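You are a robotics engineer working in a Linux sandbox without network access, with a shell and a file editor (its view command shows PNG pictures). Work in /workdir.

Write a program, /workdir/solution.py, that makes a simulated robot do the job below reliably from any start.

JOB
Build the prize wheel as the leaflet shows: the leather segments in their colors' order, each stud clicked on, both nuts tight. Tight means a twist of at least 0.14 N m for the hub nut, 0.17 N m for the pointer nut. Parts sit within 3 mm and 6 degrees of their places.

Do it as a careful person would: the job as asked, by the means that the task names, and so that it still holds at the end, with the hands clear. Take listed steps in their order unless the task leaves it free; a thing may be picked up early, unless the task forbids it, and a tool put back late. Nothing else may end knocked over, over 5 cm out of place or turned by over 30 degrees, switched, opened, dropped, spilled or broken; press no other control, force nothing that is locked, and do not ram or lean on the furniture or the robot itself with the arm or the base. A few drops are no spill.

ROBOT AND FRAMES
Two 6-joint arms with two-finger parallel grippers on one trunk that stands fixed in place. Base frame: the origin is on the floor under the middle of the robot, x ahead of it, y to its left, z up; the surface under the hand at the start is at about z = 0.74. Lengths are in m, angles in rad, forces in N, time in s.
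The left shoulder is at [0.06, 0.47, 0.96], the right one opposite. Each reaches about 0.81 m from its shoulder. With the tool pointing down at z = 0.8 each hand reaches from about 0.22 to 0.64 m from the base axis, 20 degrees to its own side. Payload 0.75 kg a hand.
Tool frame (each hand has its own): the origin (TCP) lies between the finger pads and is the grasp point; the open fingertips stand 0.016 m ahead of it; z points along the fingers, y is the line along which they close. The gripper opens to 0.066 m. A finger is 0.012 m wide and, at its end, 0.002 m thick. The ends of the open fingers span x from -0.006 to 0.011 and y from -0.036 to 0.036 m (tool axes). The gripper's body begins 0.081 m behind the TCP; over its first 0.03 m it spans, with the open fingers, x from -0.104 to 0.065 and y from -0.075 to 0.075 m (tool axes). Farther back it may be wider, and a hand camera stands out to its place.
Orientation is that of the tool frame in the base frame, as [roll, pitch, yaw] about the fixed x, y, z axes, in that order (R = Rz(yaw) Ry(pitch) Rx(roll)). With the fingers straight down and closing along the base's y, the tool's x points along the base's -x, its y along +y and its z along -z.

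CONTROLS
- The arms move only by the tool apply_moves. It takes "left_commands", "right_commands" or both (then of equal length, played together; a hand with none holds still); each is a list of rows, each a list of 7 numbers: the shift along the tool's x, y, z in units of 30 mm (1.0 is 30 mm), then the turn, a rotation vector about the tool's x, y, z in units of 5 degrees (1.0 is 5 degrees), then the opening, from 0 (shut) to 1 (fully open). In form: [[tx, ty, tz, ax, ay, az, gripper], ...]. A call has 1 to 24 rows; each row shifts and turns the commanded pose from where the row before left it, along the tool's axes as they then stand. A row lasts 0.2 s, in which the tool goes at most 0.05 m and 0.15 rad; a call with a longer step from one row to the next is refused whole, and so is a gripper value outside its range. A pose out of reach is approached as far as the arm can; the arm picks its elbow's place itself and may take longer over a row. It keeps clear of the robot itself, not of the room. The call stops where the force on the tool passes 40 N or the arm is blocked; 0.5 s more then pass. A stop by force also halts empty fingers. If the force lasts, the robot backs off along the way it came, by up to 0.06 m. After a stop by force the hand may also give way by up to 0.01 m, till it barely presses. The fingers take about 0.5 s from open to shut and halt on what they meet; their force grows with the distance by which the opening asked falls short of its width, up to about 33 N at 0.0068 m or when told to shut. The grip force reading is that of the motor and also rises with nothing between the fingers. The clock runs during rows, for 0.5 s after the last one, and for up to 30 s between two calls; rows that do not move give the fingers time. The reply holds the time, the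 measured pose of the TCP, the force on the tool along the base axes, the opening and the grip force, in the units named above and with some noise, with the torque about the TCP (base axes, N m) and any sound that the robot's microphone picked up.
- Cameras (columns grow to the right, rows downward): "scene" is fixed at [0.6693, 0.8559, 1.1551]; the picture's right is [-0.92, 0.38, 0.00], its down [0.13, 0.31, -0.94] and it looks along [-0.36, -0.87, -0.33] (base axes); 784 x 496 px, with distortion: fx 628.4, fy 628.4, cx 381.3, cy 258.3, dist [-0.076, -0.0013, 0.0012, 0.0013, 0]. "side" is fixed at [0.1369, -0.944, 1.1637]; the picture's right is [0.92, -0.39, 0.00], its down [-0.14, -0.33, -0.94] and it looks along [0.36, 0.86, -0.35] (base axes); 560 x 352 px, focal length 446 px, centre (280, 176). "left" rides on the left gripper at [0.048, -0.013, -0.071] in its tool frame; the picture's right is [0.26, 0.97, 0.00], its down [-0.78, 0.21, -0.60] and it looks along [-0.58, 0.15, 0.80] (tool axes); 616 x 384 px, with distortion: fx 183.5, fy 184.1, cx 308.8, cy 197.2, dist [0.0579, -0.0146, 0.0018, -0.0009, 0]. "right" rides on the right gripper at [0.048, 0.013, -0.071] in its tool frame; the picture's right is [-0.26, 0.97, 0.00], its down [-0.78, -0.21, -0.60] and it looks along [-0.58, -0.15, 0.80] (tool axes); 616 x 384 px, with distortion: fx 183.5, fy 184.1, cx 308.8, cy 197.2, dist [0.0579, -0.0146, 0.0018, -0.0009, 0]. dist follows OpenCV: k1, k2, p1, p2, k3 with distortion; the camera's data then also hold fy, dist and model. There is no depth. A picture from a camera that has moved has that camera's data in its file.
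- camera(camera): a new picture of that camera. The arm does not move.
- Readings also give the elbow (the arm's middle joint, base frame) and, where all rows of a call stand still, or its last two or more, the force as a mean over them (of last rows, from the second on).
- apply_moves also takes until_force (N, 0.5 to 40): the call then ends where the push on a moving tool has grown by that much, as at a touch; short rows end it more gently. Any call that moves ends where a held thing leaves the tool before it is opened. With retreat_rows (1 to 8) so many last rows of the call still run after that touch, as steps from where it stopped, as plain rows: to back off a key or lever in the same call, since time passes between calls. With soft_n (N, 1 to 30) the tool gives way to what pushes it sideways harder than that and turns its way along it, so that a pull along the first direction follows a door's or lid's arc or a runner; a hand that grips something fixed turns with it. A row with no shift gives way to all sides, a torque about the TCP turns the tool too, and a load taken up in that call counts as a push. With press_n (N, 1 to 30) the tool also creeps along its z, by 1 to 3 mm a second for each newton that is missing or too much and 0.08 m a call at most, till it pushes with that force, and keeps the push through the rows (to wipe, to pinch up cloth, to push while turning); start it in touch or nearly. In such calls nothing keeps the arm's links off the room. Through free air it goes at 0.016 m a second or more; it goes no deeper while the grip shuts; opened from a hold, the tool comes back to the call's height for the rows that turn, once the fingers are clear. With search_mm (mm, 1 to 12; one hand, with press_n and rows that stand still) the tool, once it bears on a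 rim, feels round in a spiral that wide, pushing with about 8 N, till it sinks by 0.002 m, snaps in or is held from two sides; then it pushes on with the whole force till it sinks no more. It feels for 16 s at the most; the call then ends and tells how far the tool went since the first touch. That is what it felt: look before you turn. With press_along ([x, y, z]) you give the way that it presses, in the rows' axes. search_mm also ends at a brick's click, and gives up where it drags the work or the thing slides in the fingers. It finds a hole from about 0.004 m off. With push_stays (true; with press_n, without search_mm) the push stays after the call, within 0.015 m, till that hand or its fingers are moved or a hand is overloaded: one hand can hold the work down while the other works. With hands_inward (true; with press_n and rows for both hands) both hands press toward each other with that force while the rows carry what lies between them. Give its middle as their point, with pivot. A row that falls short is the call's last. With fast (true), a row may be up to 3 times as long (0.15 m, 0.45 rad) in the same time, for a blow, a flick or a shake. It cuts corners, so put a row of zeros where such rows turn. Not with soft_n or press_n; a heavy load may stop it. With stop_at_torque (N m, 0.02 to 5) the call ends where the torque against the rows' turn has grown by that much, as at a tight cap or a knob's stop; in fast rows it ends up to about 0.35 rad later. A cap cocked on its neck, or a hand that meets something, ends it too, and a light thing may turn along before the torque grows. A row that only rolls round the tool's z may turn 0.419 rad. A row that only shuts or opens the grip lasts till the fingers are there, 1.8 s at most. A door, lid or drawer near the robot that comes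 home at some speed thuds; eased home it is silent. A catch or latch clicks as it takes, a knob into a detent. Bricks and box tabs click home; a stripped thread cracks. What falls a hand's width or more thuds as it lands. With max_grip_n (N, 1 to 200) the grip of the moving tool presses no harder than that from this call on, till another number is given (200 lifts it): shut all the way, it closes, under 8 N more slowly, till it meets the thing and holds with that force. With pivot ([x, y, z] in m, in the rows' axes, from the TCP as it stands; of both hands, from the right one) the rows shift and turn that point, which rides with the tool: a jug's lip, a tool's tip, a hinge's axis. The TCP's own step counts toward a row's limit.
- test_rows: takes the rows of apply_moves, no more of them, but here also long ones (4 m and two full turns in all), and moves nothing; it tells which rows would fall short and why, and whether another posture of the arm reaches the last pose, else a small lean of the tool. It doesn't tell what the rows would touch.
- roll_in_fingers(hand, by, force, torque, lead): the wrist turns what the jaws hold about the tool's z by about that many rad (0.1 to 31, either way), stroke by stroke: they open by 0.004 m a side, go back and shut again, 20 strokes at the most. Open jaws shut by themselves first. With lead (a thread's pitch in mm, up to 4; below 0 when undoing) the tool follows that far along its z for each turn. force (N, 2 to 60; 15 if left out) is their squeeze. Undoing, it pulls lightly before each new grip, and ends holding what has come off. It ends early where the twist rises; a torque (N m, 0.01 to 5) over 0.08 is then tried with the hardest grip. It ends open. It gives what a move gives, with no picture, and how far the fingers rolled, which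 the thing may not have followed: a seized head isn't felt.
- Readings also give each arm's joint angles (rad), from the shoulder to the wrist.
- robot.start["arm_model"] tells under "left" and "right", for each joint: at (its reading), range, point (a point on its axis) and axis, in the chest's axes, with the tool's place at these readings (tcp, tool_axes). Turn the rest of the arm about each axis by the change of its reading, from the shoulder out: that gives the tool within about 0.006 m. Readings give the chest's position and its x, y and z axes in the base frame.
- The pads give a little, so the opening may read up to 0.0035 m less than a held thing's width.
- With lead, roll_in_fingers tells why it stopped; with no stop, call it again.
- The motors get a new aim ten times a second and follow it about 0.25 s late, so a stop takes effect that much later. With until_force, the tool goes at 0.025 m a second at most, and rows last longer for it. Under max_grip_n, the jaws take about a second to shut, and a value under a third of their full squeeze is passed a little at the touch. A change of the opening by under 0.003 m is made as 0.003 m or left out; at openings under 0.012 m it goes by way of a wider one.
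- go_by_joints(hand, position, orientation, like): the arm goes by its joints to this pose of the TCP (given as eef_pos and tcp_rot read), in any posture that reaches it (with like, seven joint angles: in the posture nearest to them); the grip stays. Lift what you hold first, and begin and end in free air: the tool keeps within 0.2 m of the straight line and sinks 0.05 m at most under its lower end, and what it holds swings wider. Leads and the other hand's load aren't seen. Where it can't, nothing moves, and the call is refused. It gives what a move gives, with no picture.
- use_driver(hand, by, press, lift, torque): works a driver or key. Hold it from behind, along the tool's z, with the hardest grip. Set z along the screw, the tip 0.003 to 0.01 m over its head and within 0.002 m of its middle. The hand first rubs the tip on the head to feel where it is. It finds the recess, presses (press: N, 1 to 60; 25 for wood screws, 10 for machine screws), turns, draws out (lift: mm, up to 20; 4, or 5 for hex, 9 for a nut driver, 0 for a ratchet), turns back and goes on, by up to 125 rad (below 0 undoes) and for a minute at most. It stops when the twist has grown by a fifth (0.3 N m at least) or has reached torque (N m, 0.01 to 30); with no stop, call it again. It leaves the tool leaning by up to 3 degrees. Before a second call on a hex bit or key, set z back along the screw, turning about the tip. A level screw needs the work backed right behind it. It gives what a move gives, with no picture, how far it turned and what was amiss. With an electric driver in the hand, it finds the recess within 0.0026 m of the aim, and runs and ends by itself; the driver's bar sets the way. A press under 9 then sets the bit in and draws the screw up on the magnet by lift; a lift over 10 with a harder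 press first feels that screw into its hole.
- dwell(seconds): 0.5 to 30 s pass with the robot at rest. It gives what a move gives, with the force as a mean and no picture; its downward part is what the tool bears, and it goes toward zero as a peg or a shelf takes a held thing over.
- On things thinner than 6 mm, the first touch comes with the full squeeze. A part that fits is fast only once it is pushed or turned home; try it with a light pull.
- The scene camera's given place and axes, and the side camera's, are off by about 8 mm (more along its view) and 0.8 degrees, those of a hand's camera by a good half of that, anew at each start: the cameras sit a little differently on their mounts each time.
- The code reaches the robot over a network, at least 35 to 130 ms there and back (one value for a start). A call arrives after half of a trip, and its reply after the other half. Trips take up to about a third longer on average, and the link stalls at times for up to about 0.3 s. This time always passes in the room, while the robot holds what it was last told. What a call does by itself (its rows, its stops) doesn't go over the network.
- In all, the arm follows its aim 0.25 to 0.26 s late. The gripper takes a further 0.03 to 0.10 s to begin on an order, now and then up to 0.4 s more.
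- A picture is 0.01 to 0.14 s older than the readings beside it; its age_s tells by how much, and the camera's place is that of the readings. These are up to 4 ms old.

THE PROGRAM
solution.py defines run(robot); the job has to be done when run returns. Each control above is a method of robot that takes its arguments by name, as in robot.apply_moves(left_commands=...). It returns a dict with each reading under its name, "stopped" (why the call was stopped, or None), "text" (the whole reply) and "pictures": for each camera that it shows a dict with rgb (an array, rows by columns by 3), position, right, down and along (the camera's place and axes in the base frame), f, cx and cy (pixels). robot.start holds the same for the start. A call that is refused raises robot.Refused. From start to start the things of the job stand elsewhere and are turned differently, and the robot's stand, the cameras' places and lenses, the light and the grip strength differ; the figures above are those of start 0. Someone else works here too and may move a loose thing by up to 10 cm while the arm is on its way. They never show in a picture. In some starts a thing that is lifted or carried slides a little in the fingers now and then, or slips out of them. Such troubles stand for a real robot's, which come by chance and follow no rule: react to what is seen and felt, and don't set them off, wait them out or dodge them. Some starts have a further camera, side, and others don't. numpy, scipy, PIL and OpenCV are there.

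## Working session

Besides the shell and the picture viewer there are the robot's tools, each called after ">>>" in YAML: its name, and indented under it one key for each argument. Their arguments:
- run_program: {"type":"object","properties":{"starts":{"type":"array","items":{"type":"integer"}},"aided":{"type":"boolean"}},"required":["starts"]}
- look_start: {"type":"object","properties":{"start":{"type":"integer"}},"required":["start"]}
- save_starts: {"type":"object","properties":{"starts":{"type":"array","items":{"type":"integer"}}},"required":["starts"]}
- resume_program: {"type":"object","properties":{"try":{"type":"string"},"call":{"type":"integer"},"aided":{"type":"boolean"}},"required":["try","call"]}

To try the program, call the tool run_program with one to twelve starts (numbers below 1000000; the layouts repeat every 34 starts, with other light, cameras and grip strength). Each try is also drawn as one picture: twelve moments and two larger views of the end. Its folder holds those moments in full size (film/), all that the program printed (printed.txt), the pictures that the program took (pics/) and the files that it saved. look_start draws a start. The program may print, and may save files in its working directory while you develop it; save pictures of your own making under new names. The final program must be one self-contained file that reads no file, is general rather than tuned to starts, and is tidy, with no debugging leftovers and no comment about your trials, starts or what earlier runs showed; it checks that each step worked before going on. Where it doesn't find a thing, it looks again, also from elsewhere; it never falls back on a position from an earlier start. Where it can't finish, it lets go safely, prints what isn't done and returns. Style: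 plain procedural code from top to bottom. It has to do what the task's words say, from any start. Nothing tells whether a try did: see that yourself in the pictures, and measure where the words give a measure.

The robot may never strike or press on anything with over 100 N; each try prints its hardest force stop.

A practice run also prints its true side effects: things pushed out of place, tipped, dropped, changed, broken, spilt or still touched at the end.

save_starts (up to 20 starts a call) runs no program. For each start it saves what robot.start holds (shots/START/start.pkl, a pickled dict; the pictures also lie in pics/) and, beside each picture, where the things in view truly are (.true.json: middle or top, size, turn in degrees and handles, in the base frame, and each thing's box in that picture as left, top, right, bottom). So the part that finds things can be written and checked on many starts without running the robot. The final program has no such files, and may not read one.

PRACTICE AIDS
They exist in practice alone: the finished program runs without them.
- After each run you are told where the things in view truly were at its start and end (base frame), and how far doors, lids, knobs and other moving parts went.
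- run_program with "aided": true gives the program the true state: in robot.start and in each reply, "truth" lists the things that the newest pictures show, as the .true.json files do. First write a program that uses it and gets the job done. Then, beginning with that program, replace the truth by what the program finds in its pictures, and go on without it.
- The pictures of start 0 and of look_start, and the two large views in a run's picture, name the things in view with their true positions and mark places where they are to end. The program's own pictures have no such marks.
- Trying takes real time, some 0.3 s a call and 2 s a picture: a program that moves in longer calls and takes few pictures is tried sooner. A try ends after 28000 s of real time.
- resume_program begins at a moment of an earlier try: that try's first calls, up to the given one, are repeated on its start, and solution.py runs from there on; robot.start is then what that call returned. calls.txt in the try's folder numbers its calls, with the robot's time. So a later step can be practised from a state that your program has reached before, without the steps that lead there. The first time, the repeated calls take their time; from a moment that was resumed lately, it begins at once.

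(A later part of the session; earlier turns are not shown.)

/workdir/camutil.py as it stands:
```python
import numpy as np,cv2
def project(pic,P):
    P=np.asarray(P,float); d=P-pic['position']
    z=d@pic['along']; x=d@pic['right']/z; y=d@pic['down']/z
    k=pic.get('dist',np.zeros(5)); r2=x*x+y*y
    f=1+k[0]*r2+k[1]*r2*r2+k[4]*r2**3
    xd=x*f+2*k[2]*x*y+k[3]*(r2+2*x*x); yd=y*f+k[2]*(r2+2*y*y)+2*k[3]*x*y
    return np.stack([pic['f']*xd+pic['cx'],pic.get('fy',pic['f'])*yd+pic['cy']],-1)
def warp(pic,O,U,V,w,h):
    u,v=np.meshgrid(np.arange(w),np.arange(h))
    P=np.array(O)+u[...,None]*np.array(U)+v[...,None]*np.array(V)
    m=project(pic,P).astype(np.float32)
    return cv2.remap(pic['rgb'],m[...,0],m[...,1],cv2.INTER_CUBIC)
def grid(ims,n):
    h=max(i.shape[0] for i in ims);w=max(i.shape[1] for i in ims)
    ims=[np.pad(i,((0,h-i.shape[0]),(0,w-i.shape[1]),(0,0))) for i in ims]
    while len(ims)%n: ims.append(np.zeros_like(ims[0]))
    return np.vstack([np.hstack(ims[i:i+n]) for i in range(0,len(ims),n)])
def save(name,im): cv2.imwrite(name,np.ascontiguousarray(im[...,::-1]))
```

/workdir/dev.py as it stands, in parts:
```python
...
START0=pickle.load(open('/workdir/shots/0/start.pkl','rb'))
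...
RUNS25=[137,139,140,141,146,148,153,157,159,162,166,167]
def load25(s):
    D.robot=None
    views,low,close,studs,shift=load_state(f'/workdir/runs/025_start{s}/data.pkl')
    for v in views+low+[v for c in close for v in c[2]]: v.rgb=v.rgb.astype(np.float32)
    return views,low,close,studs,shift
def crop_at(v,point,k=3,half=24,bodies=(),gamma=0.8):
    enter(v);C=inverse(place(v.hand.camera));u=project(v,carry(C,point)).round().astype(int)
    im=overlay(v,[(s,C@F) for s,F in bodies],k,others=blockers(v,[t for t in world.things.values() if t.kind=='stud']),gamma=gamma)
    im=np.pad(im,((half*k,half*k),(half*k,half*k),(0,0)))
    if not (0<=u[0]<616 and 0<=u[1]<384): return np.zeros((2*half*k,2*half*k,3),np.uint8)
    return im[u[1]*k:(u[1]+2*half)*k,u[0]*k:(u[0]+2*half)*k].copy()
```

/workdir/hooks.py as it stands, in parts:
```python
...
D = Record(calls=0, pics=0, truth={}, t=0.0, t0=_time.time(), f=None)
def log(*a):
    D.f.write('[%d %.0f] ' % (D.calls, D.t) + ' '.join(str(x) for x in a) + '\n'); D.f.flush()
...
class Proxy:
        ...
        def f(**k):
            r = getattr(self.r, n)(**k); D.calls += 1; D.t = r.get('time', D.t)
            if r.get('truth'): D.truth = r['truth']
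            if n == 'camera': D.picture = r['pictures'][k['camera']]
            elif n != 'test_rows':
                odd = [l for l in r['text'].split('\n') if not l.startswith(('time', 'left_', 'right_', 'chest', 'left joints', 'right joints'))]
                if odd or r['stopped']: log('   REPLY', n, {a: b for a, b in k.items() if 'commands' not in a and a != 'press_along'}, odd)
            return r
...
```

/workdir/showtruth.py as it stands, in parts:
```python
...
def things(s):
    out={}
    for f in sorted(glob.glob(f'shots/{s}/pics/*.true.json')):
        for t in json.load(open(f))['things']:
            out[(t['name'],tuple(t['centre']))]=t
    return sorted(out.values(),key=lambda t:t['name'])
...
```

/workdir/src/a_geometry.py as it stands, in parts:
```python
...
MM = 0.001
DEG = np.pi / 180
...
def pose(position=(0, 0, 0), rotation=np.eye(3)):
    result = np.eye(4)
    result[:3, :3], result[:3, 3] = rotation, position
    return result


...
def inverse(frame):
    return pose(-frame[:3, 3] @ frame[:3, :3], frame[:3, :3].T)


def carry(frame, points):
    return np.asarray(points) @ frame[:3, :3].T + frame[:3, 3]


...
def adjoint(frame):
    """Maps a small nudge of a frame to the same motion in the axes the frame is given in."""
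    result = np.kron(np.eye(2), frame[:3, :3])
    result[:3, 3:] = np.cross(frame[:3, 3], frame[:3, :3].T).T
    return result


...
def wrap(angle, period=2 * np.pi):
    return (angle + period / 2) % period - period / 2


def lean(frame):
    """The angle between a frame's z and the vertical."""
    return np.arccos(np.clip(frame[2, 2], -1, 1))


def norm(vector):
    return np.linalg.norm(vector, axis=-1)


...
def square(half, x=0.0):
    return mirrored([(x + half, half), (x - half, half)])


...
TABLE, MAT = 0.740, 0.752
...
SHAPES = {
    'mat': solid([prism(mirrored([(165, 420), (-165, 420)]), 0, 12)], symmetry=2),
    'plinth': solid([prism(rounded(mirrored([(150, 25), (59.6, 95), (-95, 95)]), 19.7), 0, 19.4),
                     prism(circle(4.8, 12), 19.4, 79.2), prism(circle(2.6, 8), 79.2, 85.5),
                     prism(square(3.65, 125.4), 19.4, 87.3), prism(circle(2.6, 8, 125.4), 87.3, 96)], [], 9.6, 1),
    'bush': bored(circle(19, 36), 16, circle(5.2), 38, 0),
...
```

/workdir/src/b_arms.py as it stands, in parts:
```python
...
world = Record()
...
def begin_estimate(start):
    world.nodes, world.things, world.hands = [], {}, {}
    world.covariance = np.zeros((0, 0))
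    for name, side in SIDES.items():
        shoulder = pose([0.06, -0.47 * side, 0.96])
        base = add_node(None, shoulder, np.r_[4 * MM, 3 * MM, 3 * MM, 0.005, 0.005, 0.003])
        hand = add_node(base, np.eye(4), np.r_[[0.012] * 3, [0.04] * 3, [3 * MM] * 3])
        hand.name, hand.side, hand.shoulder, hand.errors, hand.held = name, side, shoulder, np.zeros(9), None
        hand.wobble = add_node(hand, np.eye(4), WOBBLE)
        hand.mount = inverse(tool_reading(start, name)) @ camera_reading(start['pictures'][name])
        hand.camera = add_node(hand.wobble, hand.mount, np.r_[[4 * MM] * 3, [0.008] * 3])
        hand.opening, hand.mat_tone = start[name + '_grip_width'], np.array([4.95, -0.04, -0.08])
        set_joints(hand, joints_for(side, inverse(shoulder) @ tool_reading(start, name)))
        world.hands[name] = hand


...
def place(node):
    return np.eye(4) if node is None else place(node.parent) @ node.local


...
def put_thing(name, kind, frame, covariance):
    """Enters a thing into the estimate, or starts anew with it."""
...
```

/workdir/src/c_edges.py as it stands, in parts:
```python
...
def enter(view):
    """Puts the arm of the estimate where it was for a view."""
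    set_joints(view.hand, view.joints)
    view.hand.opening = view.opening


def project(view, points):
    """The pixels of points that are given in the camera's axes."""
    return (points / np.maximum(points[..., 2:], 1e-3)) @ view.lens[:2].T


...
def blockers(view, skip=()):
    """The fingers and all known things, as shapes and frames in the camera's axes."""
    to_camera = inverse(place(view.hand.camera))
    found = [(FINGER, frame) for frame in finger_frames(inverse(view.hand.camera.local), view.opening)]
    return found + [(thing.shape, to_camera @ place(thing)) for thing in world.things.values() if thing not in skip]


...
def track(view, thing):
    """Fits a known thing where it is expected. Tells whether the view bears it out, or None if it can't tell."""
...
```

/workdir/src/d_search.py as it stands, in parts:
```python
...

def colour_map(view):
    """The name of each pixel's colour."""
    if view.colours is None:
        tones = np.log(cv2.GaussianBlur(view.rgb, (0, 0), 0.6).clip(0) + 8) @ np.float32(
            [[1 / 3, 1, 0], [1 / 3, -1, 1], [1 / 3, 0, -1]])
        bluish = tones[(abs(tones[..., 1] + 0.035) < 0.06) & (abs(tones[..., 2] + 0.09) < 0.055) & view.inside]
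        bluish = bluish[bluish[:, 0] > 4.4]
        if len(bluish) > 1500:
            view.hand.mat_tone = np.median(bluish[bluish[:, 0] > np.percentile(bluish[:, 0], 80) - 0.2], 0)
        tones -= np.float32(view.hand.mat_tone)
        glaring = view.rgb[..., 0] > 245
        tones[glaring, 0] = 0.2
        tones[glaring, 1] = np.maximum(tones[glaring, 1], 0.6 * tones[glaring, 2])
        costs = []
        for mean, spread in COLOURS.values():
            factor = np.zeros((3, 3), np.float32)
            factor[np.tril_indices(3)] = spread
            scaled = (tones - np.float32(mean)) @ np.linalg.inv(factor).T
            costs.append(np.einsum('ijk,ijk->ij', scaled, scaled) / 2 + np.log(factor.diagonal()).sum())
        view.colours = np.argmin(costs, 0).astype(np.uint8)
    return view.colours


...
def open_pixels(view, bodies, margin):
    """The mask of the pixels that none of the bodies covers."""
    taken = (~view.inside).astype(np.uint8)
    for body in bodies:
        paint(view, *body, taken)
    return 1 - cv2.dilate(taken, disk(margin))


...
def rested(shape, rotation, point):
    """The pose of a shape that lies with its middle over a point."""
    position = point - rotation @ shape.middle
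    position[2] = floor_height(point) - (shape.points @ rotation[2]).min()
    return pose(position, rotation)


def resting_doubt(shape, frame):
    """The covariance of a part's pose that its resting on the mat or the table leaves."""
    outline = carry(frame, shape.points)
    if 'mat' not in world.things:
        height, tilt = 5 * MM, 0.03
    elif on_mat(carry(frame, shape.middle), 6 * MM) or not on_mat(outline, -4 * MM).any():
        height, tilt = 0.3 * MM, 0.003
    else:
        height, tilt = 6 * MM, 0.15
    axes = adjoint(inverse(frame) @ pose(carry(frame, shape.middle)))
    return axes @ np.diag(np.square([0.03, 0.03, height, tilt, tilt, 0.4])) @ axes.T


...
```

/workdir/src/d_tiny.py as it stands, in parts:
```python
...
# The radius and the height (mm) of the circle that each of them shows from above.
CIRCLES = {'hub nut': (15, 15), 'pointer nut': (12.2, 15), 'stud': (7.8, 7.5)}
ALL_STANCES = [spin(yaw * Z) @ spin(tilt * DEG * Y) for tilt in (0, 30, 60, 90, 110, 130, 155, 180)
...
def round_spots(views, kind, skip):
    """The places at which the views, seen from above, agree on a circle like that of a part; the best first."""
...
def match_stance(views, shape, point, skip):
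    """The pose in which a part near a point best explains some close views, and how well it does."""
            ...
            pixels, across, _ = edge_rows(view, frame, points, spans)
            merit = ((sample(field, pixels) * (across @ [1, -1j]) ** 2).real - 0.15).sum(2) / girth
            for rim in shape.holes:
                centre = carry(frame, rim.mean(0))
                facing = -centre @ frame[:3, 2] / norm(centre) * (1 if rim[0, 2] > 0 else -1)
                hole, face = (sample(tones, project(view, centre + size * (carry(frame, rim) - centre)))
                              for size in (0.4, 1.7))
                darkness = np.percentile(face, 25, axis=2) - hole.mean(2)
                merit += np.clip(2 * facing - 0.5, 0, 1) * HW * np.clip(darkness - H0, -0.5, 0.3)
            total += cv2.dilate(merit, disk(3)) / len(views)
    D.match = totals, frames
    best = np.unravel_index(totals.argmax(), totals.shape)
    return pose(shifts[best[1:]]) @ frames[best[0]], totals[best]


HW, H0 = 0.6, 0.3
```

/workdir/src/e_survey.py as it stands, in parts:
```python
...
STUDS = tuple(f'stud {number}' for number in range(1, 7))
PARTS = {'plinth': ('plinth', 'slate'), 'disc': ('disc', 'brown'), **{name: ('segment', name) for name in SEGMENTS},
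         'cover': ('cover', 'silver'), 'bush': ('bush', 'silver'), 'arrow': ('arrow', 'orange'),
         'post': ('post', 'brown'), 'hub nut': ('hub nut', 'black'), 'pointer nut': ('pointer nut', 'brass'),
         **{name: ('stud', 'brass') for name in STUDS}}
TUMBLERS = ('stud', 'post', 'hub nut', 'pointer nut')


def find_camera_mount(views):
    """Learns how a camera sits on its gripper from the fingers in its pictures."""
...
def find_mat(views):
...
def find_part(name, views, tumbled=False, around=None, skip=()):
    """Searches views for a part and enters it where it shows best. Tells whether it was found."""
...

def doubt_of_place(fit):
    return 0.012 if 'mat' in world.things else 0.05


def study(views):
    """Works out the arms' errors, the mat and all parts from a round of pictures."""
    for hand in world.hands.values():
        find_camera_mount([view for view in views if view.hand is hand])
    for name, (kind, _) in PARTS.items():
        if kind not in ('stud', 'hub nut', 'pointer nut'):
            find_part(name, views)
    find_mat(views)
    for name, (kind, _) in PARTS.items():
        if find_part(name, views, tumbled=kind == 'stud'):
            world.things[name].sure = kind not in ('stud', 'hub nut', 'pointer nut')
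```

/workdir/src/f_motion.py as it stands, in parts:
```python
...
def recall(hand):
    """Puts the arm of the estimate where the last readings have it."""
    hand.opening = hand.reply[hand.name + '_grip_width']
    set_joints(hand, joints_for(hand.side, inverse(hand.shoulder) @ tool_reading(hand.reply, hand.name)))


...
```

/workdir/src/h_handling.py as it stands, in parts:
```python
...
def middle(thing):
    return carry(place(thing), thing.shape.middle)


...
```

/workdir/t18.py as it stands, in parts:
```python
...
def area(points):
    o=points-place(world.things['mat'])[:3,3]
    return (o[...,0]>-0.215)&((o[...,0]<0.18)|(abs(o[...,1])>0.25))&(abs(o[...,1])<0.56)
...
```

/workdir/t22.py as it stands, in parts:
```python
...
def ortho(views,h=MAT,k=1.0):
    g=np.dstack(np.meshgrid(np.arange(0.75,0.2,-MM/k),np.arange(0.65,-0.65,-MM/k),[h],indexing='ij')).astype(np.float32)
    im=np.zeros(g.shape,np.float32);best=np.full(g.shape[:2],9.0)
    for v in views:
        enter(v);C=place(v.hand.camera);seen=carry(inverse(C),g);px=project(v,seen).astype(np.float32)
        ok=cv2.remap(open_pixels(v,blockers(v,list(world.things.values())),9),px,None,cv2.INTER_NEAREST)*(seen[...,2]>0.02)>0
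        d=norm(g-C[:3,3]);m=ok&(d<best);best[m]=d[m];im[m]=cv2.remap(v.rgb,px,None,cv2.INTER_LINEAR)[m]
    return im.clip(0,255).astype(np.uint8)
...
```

View /workdir/v/a.png

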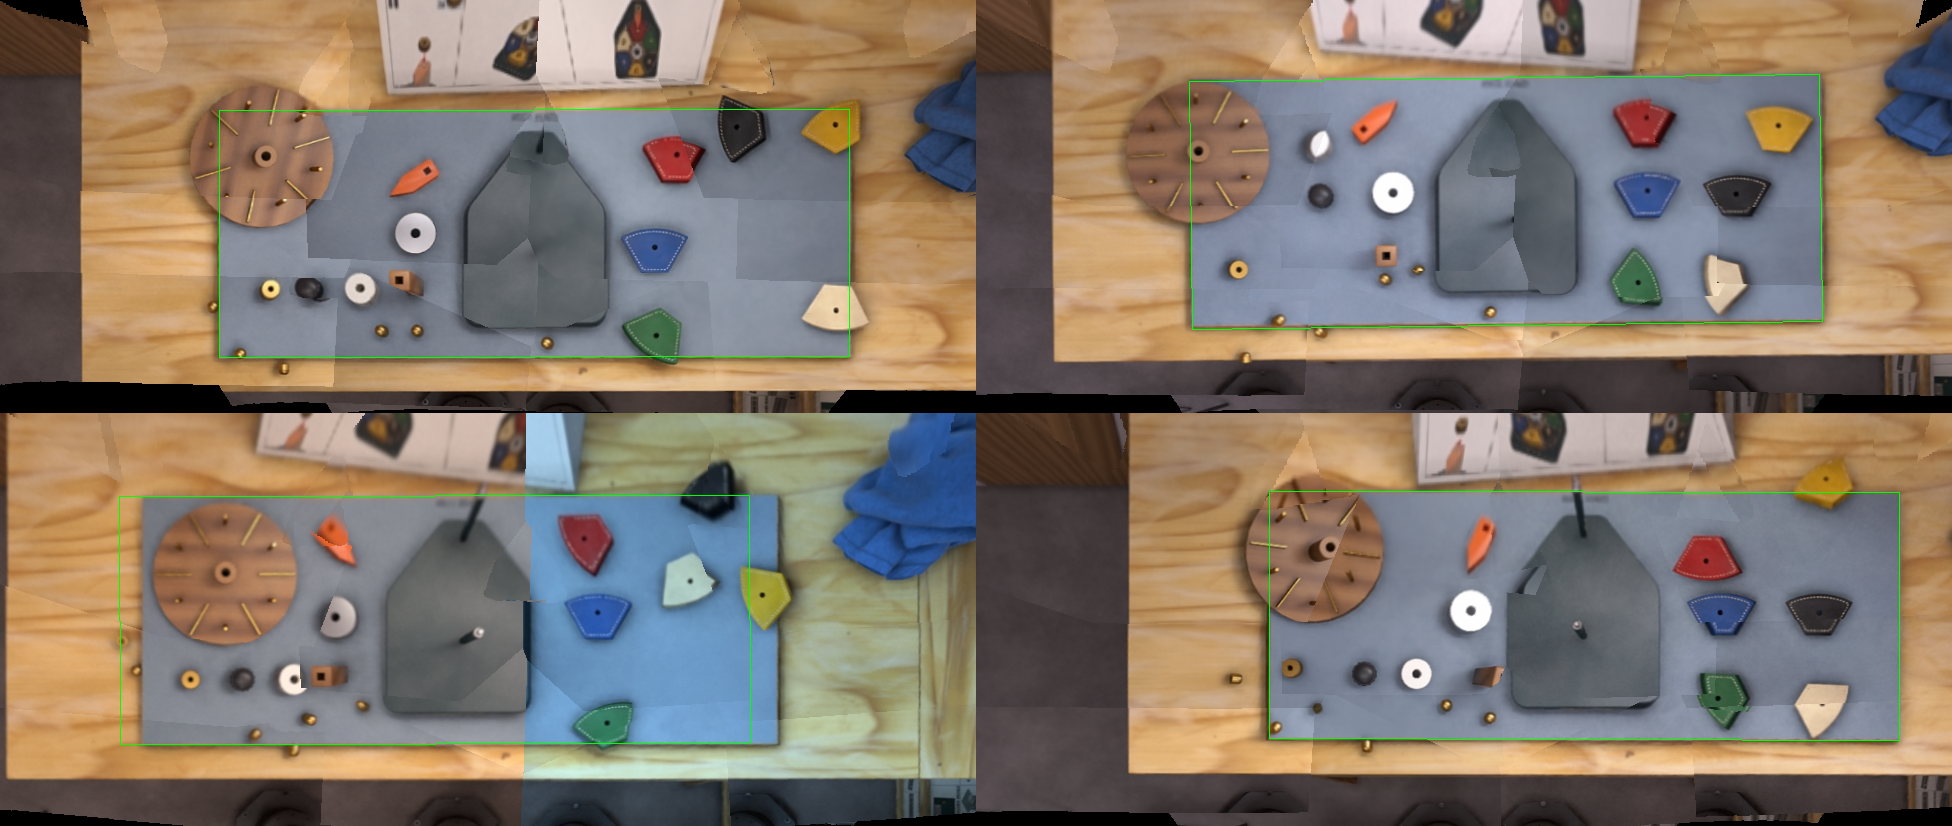

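```bash
cd /workdir && python3 - <<'EOF'
p='src/d_search.py'; s=open(p).read()
old=s[s.index('def colour_map(view):'):s.index("        glaring = view.rgb")]
new='''def tones_of(view):
    return np.log(cv2.GaussianBlur(view.rgb, (0, 0), 0.6).clip(0) + 8) @ np.float32(
        [[1 / 3, 1, 0], [1 / 3, -1, 1], [1 / 3, 0, -1]])


def mat_tone(tones, rough):
    """The mat's colour among some pixels, of which the darker ones show shadows or the plinth."""
    alike = tones[(abs(tones - rough) < [0.5, 0.05, 0.05]).all(-1)]
    if len(alike) < 1500:
        return rough
    return np.median(alike[alike[:, 0] > np.percentile(alike[:, 0], 80) - 0.2], 0)


def learn_cast(views):
    """Learns how the mat looks to a camera from the middle of the work area."""
    tones, grid = [], np.dstack(np.meshgrid(np.arange(330, 580, 3), np.arange(-250, 250, 3), [MAT / MM])) * MM
    for view in views:
        enter(view)
        seen = carry(inverse(place(view.hand.camera)), grid)
        pixels = project(view, seen).astype(np.float32)
        shown = cv2.remap(open_pixels(view, blockers(view), 9), pixels, None, cv2.INTER_NEAREST) > 0
        tones.append(cv2.remap(tones_of(view), pixels, None, cv2.INTER_NEAREST)[shown & (seen[..., 2] > 0.02)])
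    tones = np.vstack(tones)
    views[0].hand.mat_tone = mat_tone(tones, np.median(tones[tones[:, 0] > np.median(tones[:, 0])], 0))


def colour_map(view):
    """The name of each pixel's colour."""
    if view.colours is None:
        tones = tones_of(view)
        tones -= mat_tone(tones[view.inside], view.hand.mat_tone)
'''
s=s.replace(old,new)
open(p,'w').write(s)
p='src/b_arms.py'; s=open(p).read()
s=s.replace("hand.opening, hand.mat_tone = start[name + '_grip_width'], np.array([4.95, -0.04, -0.08])","hand.opening = start[name + '_grip_width']")
open(p,'w').write(s)
p='src/d_tiny.py'; s=open(p).read()
s=s.replace("HW * np.clip(darkness - H0, -0.5, 0.3)","np.clip(0.6 * darkness - 0.18, -0.3, 0.18)").replace('''

HW, H0 = 0.6, 0.3
''','')
s=s.replace("    D.match = totals, frames\n","    totals += np.interp([lean(frame) / DEG for frame in frames], (0, 30, 60, 90), (0.12, -0.1, -0.1, 0))[:, None, None]\n    D.match = totals, frames\n")
open(p,'w').write(s)

p='src/e_survey.py'; s=open(p).read()
s=s.replace('''        find_camera_mount([view for view in views if view.hand is hand])
    for name, (kind, _) in PARTS.items():
        if kind not in ('stud', 'hub nut', 'pointer nut'):
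            find_part(name, views)
    find_mat(views)
    for name, (kind, _) in PARTS.items():
        if find_part(name, views, tumbled=kind == 'stud'):
            world.things[name].sure = kind not in ('stud', 'hub nut', 'pointer nut')
''','''        own = [view for view in views if view.hand is hand]
        find_camera_mount(own)
        learn_cast(own)
    large = [name for name, (kind, _) in PARTS.items() if kind not in CIRCLES]
    for name in large:
        find_part(name, views)
    find_mat(views)
    for name in large:
        find_part(name, views)
    for kind in CIRCLES:
        for name, point in zip([name for name in PARTS if PARTS[name][0] == kind], round_spots(views, kind, [])):
            frame = rested(SHAPES[kind], np.eye(3), point)
            put_thing(name, kind, frame, resting_doubt(SHAPES[kind], frame) / 100).sure = False
''')
open(p,'w').write(s)
EOF
cat > t23.py <<'EOF'
from dev import *
from t22 import ortho
import time
ims=[];D.f=sys.stdout
for s in [int(a) for a in sys.argv[1:]] or RUNS25:
    views,low,close,studs,shift=load25(s);old=dict(world.things);mounts={n:h.mount for n,h in world.hands.items()}
    st=dict(START0);begin_estimate(st)
    for n,h in world.hands.items():
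        o=next(v.hand for v in views if v.hand.name==n);h.mount=o.mount;h.camera.local=o.mount;h.reply=st
    for v in views: v.hand=world.hands[v.hand.name]
    t0=time.time();study(views);T=world.things
    print(s,'%.0fs'%(time.time()-t0),[h.mat_tone for h in world.hands.values()],place(T['mat'])[:2,3],'missing',[n for n in PARTS if n not in T],'moved',[(n,round(norm(middle(T[n])-middle(old[n]))*1e3)) for n in PARTS if n in T and n in old and n not in STUDS and norm(middle(T[n])-middle(old[n]))>0.004])
    im=ortho(views,k=0.6)[40:,40:-40].copy()
    for t in T.values():
        c=carry(place(t),t.shape.points);cv2.polylines(im,[cv2.convexHull((np.c_[0.65-c[:,1],0.75-c[:,0]]*600-40).astype(np.int32))],True,(255,0,255) if t.kind=='hub nut' else (255,0,0) if t.kind=='pointer nut' else (0,255,0))
    ims.append(im)
save('v/a.png',grid(ims,3))
EOF
python3 t23.py 2>&1 | cut -c1-220
```

```text
[0 0] spots hub nut [0.49 0.46 0.31 0.3  0.29 0.28 0.27 0.27]
[0 0] spots pointer nut [0.63 0.38 0.37 0.37 0.31 0.3  0.29 0.29]
[0 0] spots stud [0.74 0.66 0.65 0.55 0.55 0.46 0.32 0.3 ]
137 43s [array([ 4.98 , -0.046, -0.086], dtype=float32), array([ 5.004, -0.061, -0.087], dtype=float32)] [ 0.434 -0.062] missing [] moved [('plinth', 4), ('disc', 5), ('blue', 4), ('red', 4), ('green', 4), ('black', 4), 
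[0 0] spots hub nut [0.68 0.56 0.31 0.3  0.29 0.28 0.27 0.27]
[0 0] spots pointer nut [0.73 0.47 0.46 0.39 0.31 0.3  0.28 0.28]
[0 0] spots stud [0.61 0.59 0.55 0.53 0.52 0.46 0.32 0.29]
139 42s [array([ 4.979, -0.032, -0.069], dtype=float32), array([ 5.085,  0.023, -0.042], dtype=float32)] [0.477 0.039] missing [] moved [('yellow', 5)]
[0 0] spots hub nut [0.62 0.51 0.26 0.25 0.25 0.23 0.23 0.23]
[0 0] spots pointer nut [0.68 0.43 0.39 0.36 0.27 0.24 0.23 0.23]
[0 0] spots stud [0.73 0.66 0.58 0.55 0.52 0.48 0.29 0.28]
140 47s [array([ 4.887, -0.025, -0.072], dtype=float32), array([ 5.059, -0.081, -0.107], dtype=float32)] [ 0.483 -0.06 ] missing [] moved []
[0 0] spots hub nut [0.68 0.59 0.3  0.28 0.26 0.26 0.24 0.24]
[0 0] spots pointer nut [0.72 0.44 0.35 0.33 0.31 0.29 0.28 0.28]
[0 0] spots stud [0.61 0.6  0.55 0.52 0.5  0.49 0.3  0.3 ]
141 44s [array([ 5.019, -0.033, -0.05 ], dtype=float32), array([ 4.98 , -0.028, -0.048], dtype=float32)] [0.483 0.038] missing [] moved [('plinth', 5), ('disc', 6), ('blue', 5), ('cream', 5), ('red', 5), ('green', 5), ('
[0 0] spots hub nut [0.62 0.58 0.31 0.29 0.27 0.25 0.25 0.25]
[0 0] spots pointer nut [0.53 0.43 0.41 0.35 0.35 0.3  0.26 0.24]
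[0 0] spots stud [0.74 0.7  0.69 0.52 0.47 0.47 0.3  0.29]
146 29s [array([ 5.068, -0.072, -0.139], dtype=float32), array([ 4.959, -0.077, -0.13 ], dtype=float32)] [ 0.484 -0.056] missing [] moved [('hub nut', 158), ('pointer nut', 152)]
[0 0] spots hub nut [0.73 0.49 0.29 0.29 0.28 0.26 0.25 0.24]
[0 0] spots pointer nut [0.66 0.45 0.41 0.34 0.33 0.32 0.28 0.27]
[0 0] spots stud [0.61 0.58 0.53 0.48 0.47 0.44 0.33 0.32]
148 22s [array([ 5.096, -0.018, -0.084], dtype=float32), array([ 5.062, -0.053, -0.097], dtype=float32)] [0.481 0.039] missing [] moved []
[0 0] spots hub nut [0.69 0.6  0.32 0.3  0.29 0.28 0.26 0.26]
[0 0] spots pointer nut [0.72 0.47 0.41 0.39 0.3  0.3  0.28 0.28]
[0 0] spots stud [0.59 0.56 0.55 0.49 0.44 0.44 0.34 0.27]
153 28s [array([ 5.02 , -0.003, -0.042], dtype=float32), array([ 4.945, -0.036, -0.061], dtype=float32)] [0.482 0.041] missing [] moved []
[0 0] spots hub nut [0.66 0.62 0.3  0.29 0.27 0.26 0.26 0.25]
[0 0] spots pointer nut [0.74 0.47 0.37 0.33 0.29 0.29 0.28 0.27]
[0 0] spots stud [0.64 0.56 0.55 0.5  0.42 0.38 0.34 0.31]
157 52s [array([ 4.995, -0.022, -0.053], dtype=float32), array([ 5.073, -0.338, -0.242], dtype=float32)] [0.477 0.042] missing ['black'] moved [('blue', 4), ('red', 4), ('hub nut', 4), ('pointer nut', 7)]
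[0 0] spots hub nut [0.51 0.33 0.3  0.29 0.28 0.28 0.27 0.26]
[0 0] spots pointer nut [0.42 0.42 0.32 0.31 0.3  0.3  0.29 0.29]
[0 0] spots stud [0.71 0.65 0.62 0.58 0.47 0.33 0.33 0.33]
159 48s [array([ 4.926, -0.04 , -0.042], dtype=float32), array([ 4.923, -0.059, -0.043], dtype=float32)] [ 0.429 -0.011] missing [] moved [('hub nut', 79), ('pointer nut', 68)]
[0 0] spots hub nut [0.71 0.57 0.32 0.27 0.27 0.26 0.25 0.23]
[0 0] spots pointer nut [0.73 0.44 0.43 0.38 0.37 0.28 0.25 0.25]
[0 0] spots stud [0.74 0.73 0.57 0.53 0.51 0.47 0.36 0.27]
162 41s [array([ 4.981, -0.064, -0.112], dtype=float32), array([ 4.956, -0.059, -0.11 ], dtype=float32)] [ 0.48  -0.161] missing [] moved []
[0 0] spots hub nut [0.64 0.53 0.37 0.28 0.28 0.27 0.27 0.26]
[0 0] spots pointer nut [0.71 0.43 0.41 0.36 0.35 0.32 0.3  0.3 ]
[0 0] spots stud [0.7  0.58 0.52 0.45 0.43 0.41 0.3  0.29]
166 35s [array([ 5.147, -0.068, -0.069], dtype=float32), array([ 5.296, -0.105, -0.093], dtype=float32)] [ 0.476 -0.056] missing [] moved []
[0 0] spots hub nut [0.62 0.59 0.36 0.28 0.28 0.28 0.28 0.25]
[0 0] spots pointer nut [0.72 0.44 0.43 0.34 0.33 0.29 0.29 0.24]
[0 0] spots stud [0.71 0.62 0.57 0.57 0.56 0.44 0.31 0.29]
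167 42s [array([ 5.084, -0.047, -0.082], dtype=float32), array([ 5.003,  0.027, -0.032], dtype=float32)] [ 0.485 -0.012] missing [] moved []
```

View /workdir/v/a.png

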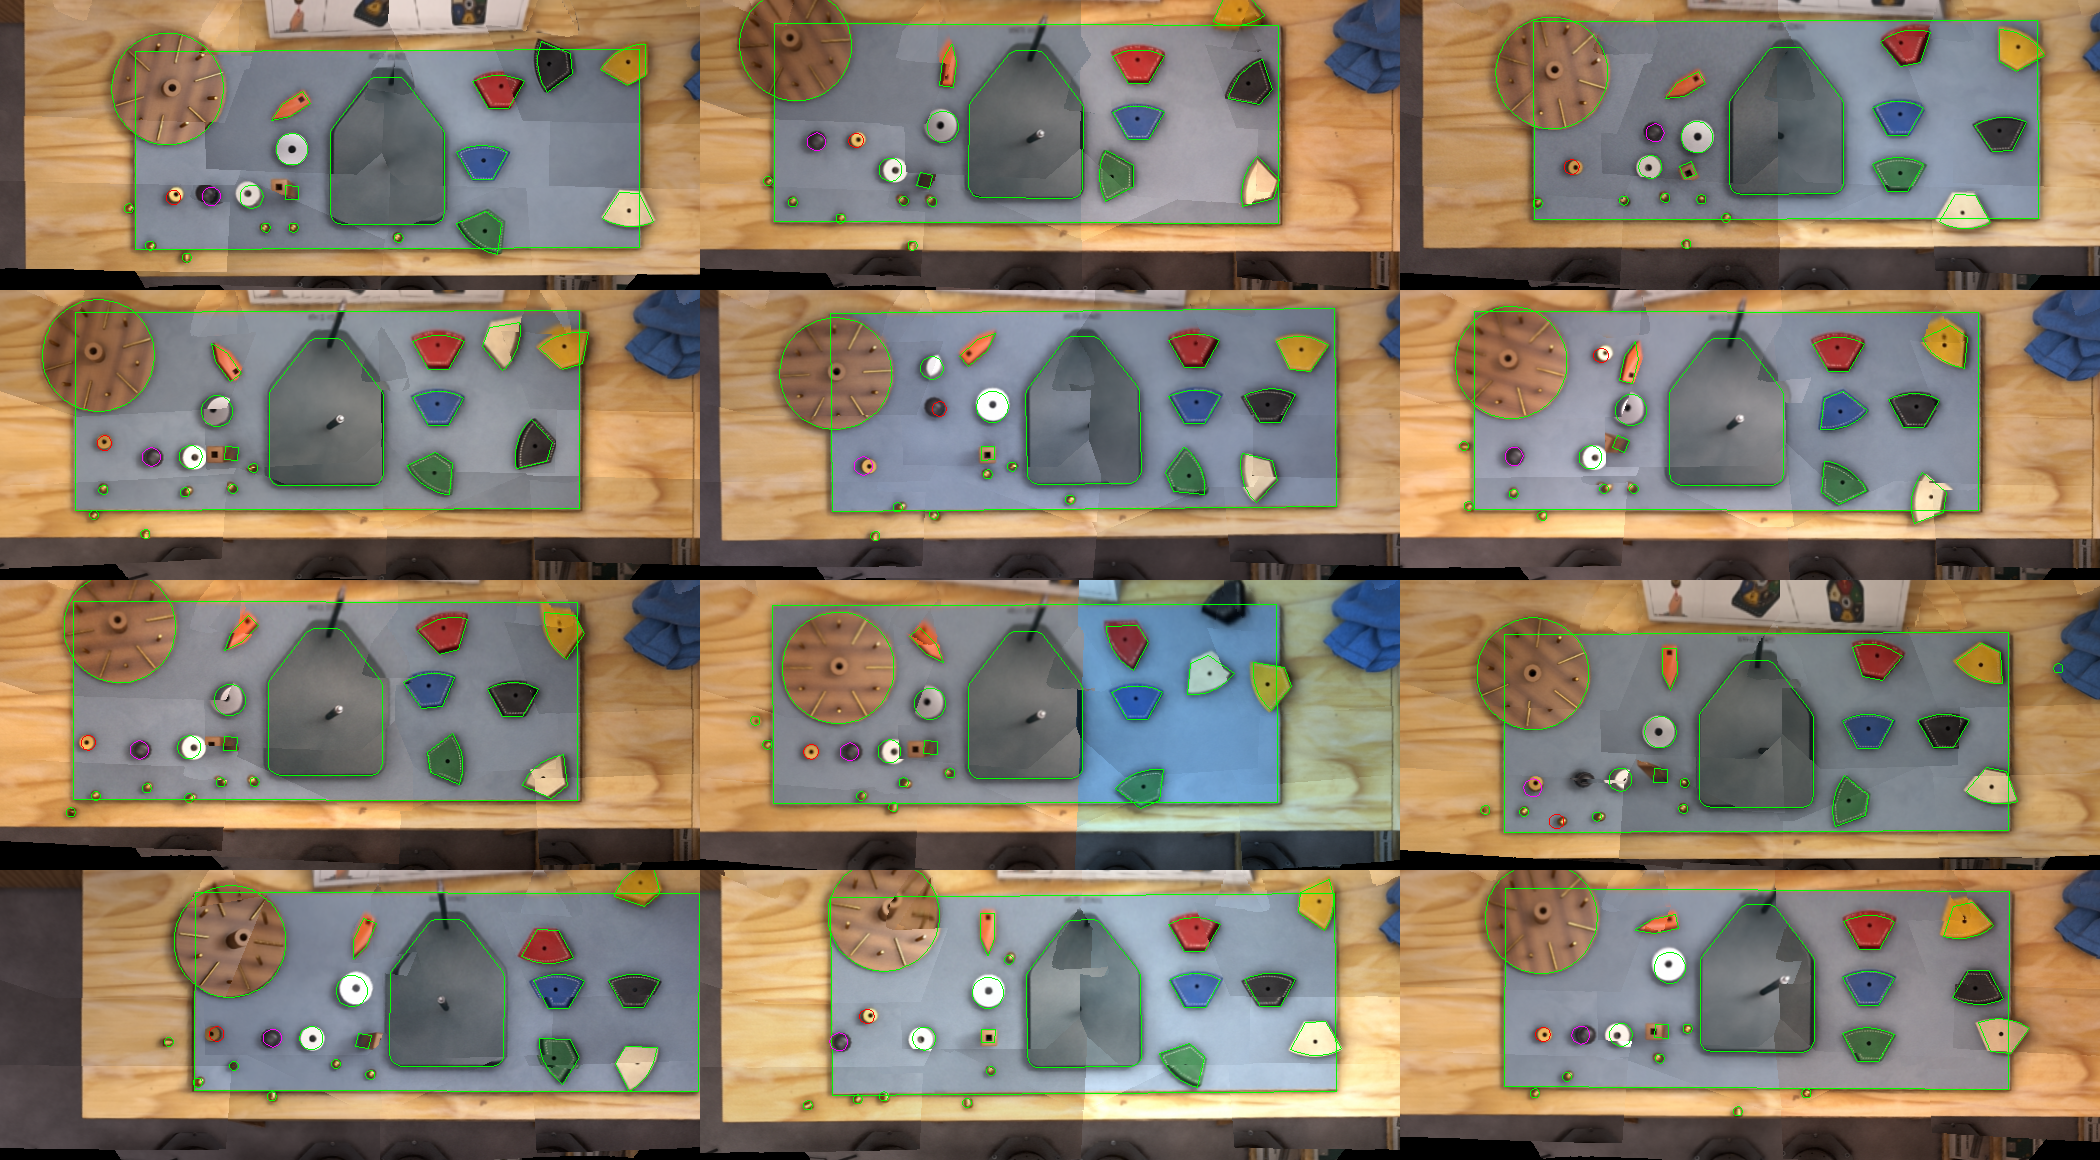

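```bash
cd /workdir && sed -i "s/CIRCLES = {'hub nut': (15, 15), 'pointer nut'/CIRCLES = {'pointer nut'/" src/d_tiny.py && cat > t24.py <<'EOF'
from dev import *
D.f=sys.stdout
views,low,close,studs,shift=load25(157);T=world.things
for h in world.hands.values(): learn_cast([v for v in views if v.hand is h])
P=np.array([0.64,-0.29,0.766]);ims=[]
pal=np.array([(130,140,160),(220,180,120),(70,90,90),(130,80,40),(255,255,255),(200,160,0),(255,120,0),(255,0,0),(0,200,0),(0,0,0),(255,255,0),(0,0,255),(255,220,190)],np.uint8)
for v in views[8:11]:
    enter(v);u=project(v,carry(inverse(place(v.hand.camera)),P)).astype(int);cm=colour_map(v)
    t=tones_of(v);t-=mat_tone(t[v.inside],v.hand.mat_tone)
    print(u,v.rgb[u[1]-3:u[1]+3,u[0]-3:u[0]+3].mean((0,1)),t[u[1]-3:u[1]+3,u[0]-3:u[0]+3].mean((0,1)))
    ims+=[v.rgb.clip(0,255).astype(np.uint8),pal[cm]]
save('v/a.png',grid(ims,2))
EOF
python3 t24.py
```

```text
[253 215] [25.879 33.8   42.575] [nan nan nan]
[407 176] [29.448 33.868 38.768] [nan nan nan]
[400 223] [30.455 36.537 44.049] [nan nan nan]
numpy/_core/fromnumeric.py:3860: RuntimeWarning: Mean of empty slice.
  return _methods._mean(a, axis=axis, dtype=dtype,
numpy/_core/_methods.py:144: RuntimeWarning: invalid value encountered in divide
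  ret = ret.dtype.type(ret / rcount)
numpy/_core/_methods.py:136: RuntimeWarning: invalid value encountered in divide
  ret = um.true_divide(
```

View /workdir/v/a.png

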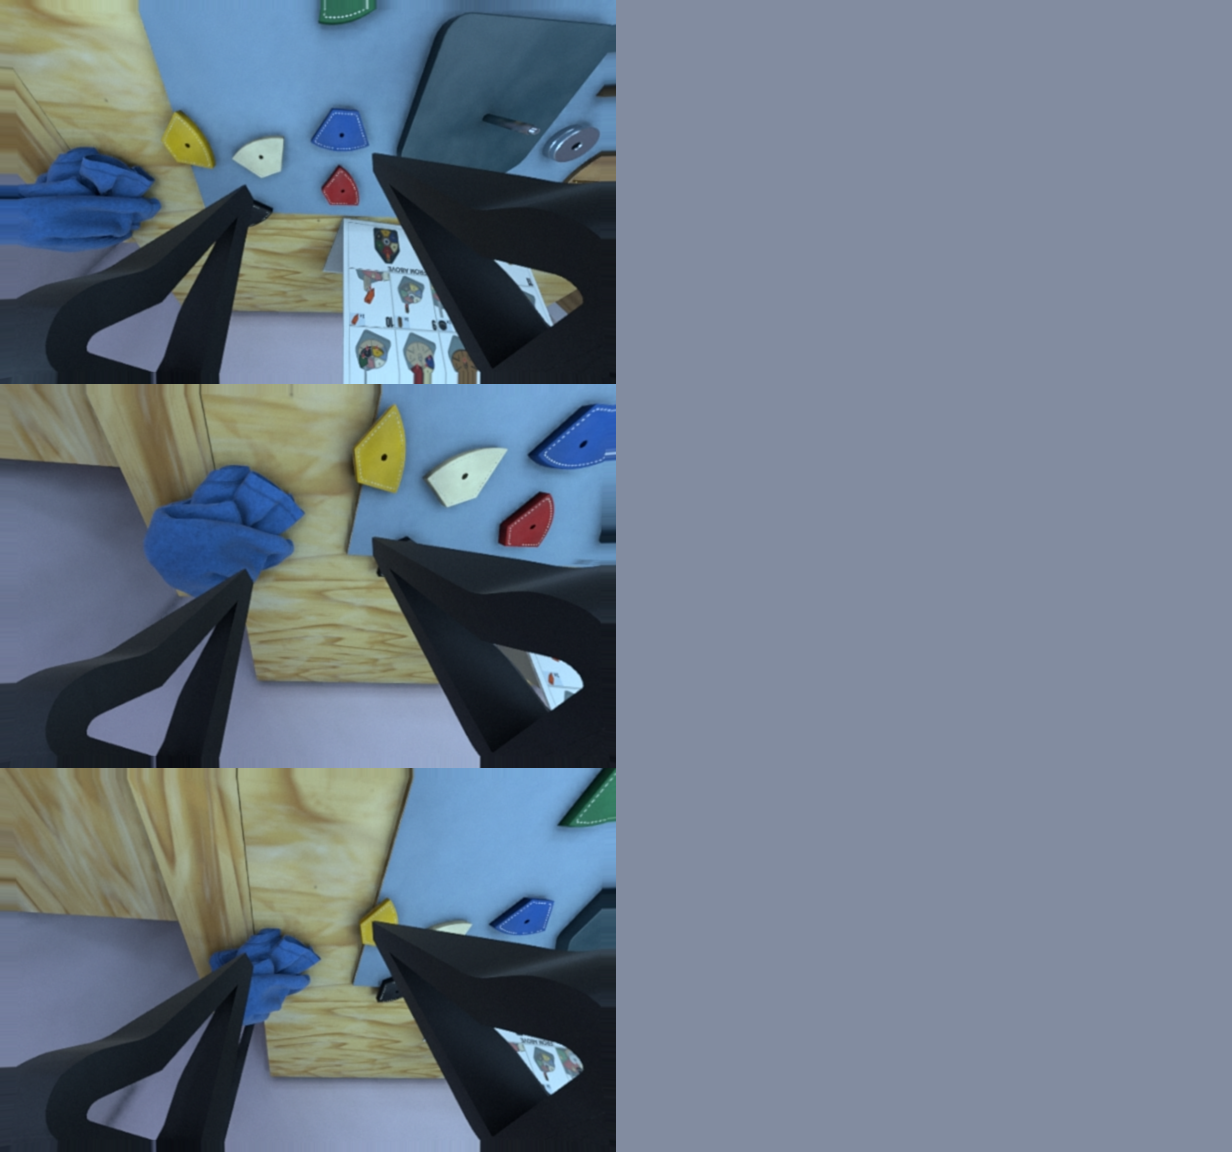

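```bash
cd /workdir && python3 - <<'EOF'
p='src/d_search.py'; s=open(p).read()
s=s.replace('''def resting_doubt(shape, frame):''','''def resting_doubt(shape, frame, shift=0.03, turn=0.4):''')
s=s.replace('''    axes = adjoint(inverse(frame) @ pose(carry(frame, shape.middle)))
    return axes @ np.diag(np.square([0.03, 0.03, height, tilt, tilt, 0.4])) @ axes.T''','''    if abs(wrap(lean(frame), 90 * DEG)) > 5 * DEG:
        tilt = 0.15
    axes = adjoint(inverse(frame) @ pose(carry(frame, shape.middle)))
    return axes @ np.diag(np.square([shift, shift, height, tilt, tilt, turn])) @ axes.T''')
open(p,'w').write(s)
p='src/e_survey.py'; s=open(p).read()
s=s.replace("resting_doubt(SHAPES[kind], frame) / 100)","resting_doubt(SHAPES[kind], frame, 3 * MM))")
s=s.replace("TUMBLERS = ('stud', 'post', 'hub nut', 'pointer nut')\n","")
s=s.replace("'pointer nut': ('pointer nut', 'brass'),\n         **{name: ('stud', 'brass') for name in STUDS}}","'pointer nut': ('pointer nut', None),\n         **{name: ('stud', None) for name in STUDS}}")
s=s.replace('''def doubt_of_place(fit):''','''def match_part(name, views, point):
    """Enters a small part as close views show it near a point. Tells whether it is there."""
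    kind = PARTS[name][0]
    frame, merit = match_stance(views, SHAPES[kind], point, [world.things.get(name)])
    log('match', name, '%.2f lean %.0f' % (merit, lean(frame) / DEG), ((carry(frame, SHAPES[kind].middle) - point) * 1e3).round(1))
    if merit > 0.42:
        thing = put_thing(name, kind, frame, resting_doubt(SHAPES[kind], frame, 2 * MM, 0.15))
        for view in views:
            enter(view)
            log('  track', track(view, thing), '%.2f' % thing.score)
    recall(views[0].hand)
    return merit > 0.42


def doubt_of_place(fit):''')
open(p,'w').write(s)
EOF
cat > t21.py <<'EOF'
from dev import *
import time,io
ims=[]
for s in RUNS25:
    views,low,close,studs,shift=load25(s);sh=SHAPES['stud'];T=world.things
    if s==157: T['mat'].local[1,3]=0.041
    line=[]
    for t in STUDS: T[t].local=pose([0,0,-5])
    for t,p,vs in close:
        D.f=io.StringIO();vs[0].hand.reply=START0
        ok=match_part('stud 1',vs,p);L=D.f.getvalue().split('\n');F=place(T['stud 1'])
        line.append('t%3d: %s>%3.0f %s'%(t['tilt'],' '.join(L[0].split()[5:8:2]),lean(F)/DEG,' '.join(l.split()[3][0]+l.split()[4][1:] for l in L[1:-1])))
        if t['centre'][2]<0.75:
            for v in vs: ims.append(crop_at(v,p,4,20,[(sh,F)]))
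        T['stud 1'].local=pose([0,0,-5])
    print(s,' | '.join(line))
save('v/a.png',grid(ims,9))
EOF
python3 t21.py
```

```text
137 t 90: 0.78 90> 90 T.77 T.83 F.54 | t  0: 0.82 0>  1 T.96 T.81 T.84 | t  0: 0.94 0>  1 T.98 T.00 T.82
139 t 89: 0.93 90> 90 T.66 T.85 T.76 | t  0: 0.73 0>  3 T.89 T.70 T.95 | t  0: 0.95 0>  0 T.97 T.91 T.92
140 t 90: 0.90 90> 90 T.76 T.85 T.71 | t  0: 0.96 0>  2 T.97 T.96 T.00 | t  0: 0.90 0>  2 T.00 T.87 T.86
141 t  0: 0.76 0>  0 T.88 T.89 T.84 | t 88: 0.85 90> 90 T.74 T.83 T.72 | t  0: 1.05 0>  0 T.99 T.99 T.99
146 t 90: 0.97 90> 90 T.74 T.80 T.61 | t  0: 0.63 0>  0 T.00 T.82 T.82 | t  0: 1.04 0>  0 T.99 T.96 T.98
148 t 89: 0.87 90> 90 T.85 T.56 T.64 | t  0: 0.78 0>  3 T.81 T.64 T.89 | t  0: 0.82 0>  0 T.95 T.76 T.83Traceback (most recent call last):
  File "/workdir/t21.py", line 8, in <module>
    for t in STUDS: T[t].local=pose([0,0,-5])
                    ~^^^
KeyError: 'stud 6'
```

View /workdir/v/a.png

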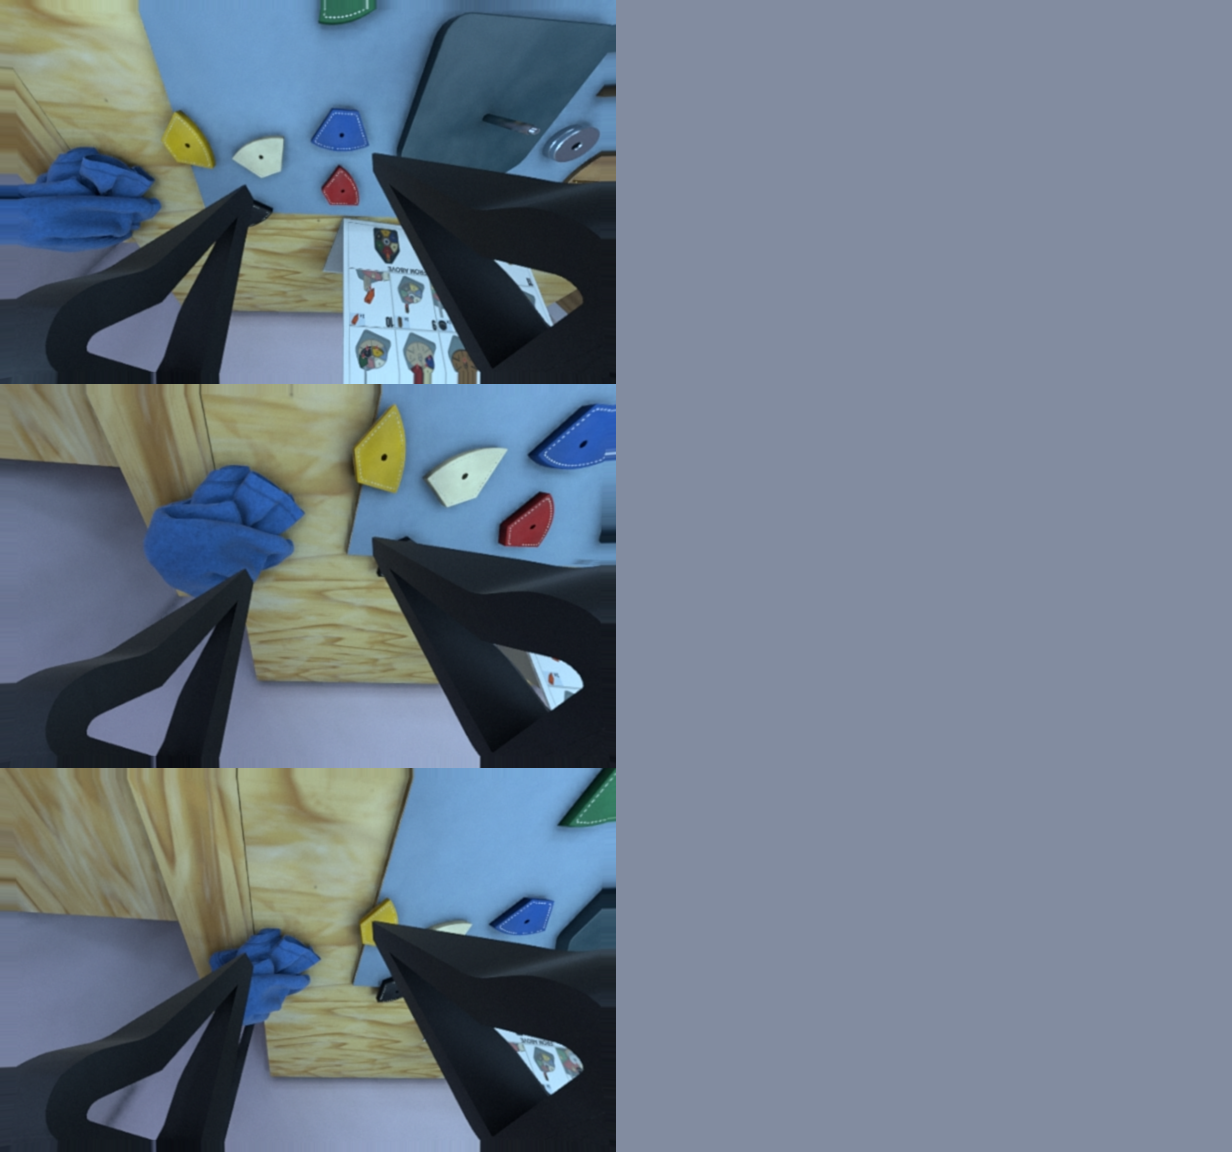

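```bash
cd /workdir && sed -i 's/for t in STUDS: T\[t\].local/for t in [x for x in STUDS if x in T]: T[t].local/' t21.py && python3 t21.py | tail -6
```

```text
153 t125: 1.02 130>129 T.76 T.72 T.88 | t  0: 1.03 0>  0 T.99 T.98 T.98 | t  0: 0.93 0>  1 T.99 T.92 T.91
157 t 90: 0.61 90> 93 T.86 T.67 T.81 | t  0: 0.70 0>  2 T.74 T.66 T.93 | t161: 1.30 155>157 T.72 T.71 T.73
159 t180: 1.28 180>180 T.78 T.75 T.68 | t  0: 1.02 0>  0 T.99 T.98 T.00 | t  0: 1.05 0>  0 T.00 T.99 T.00
162 t 90: 0.87 90> 90 T.96 T.64 T.83 | t 90: 0.69 90> 91 T.90 T.74 T.78 | t  0: 0.93 0>  1 T.98 T.97 T.00
166 t  0: 0.75 0>  2 T.98 T.89 T.99 | t 89: 0.87 90> 90 T.88 T.69 T.92 | t 90: 0.78 90> 93 T.87 T.76 T.79
167 t  0: 0.05 0>  0  | t 90: 0.99 90> 90 T.76 T.80 T.79 | t  0: 0.78 0>  1 T.95 T.98 T.99
```

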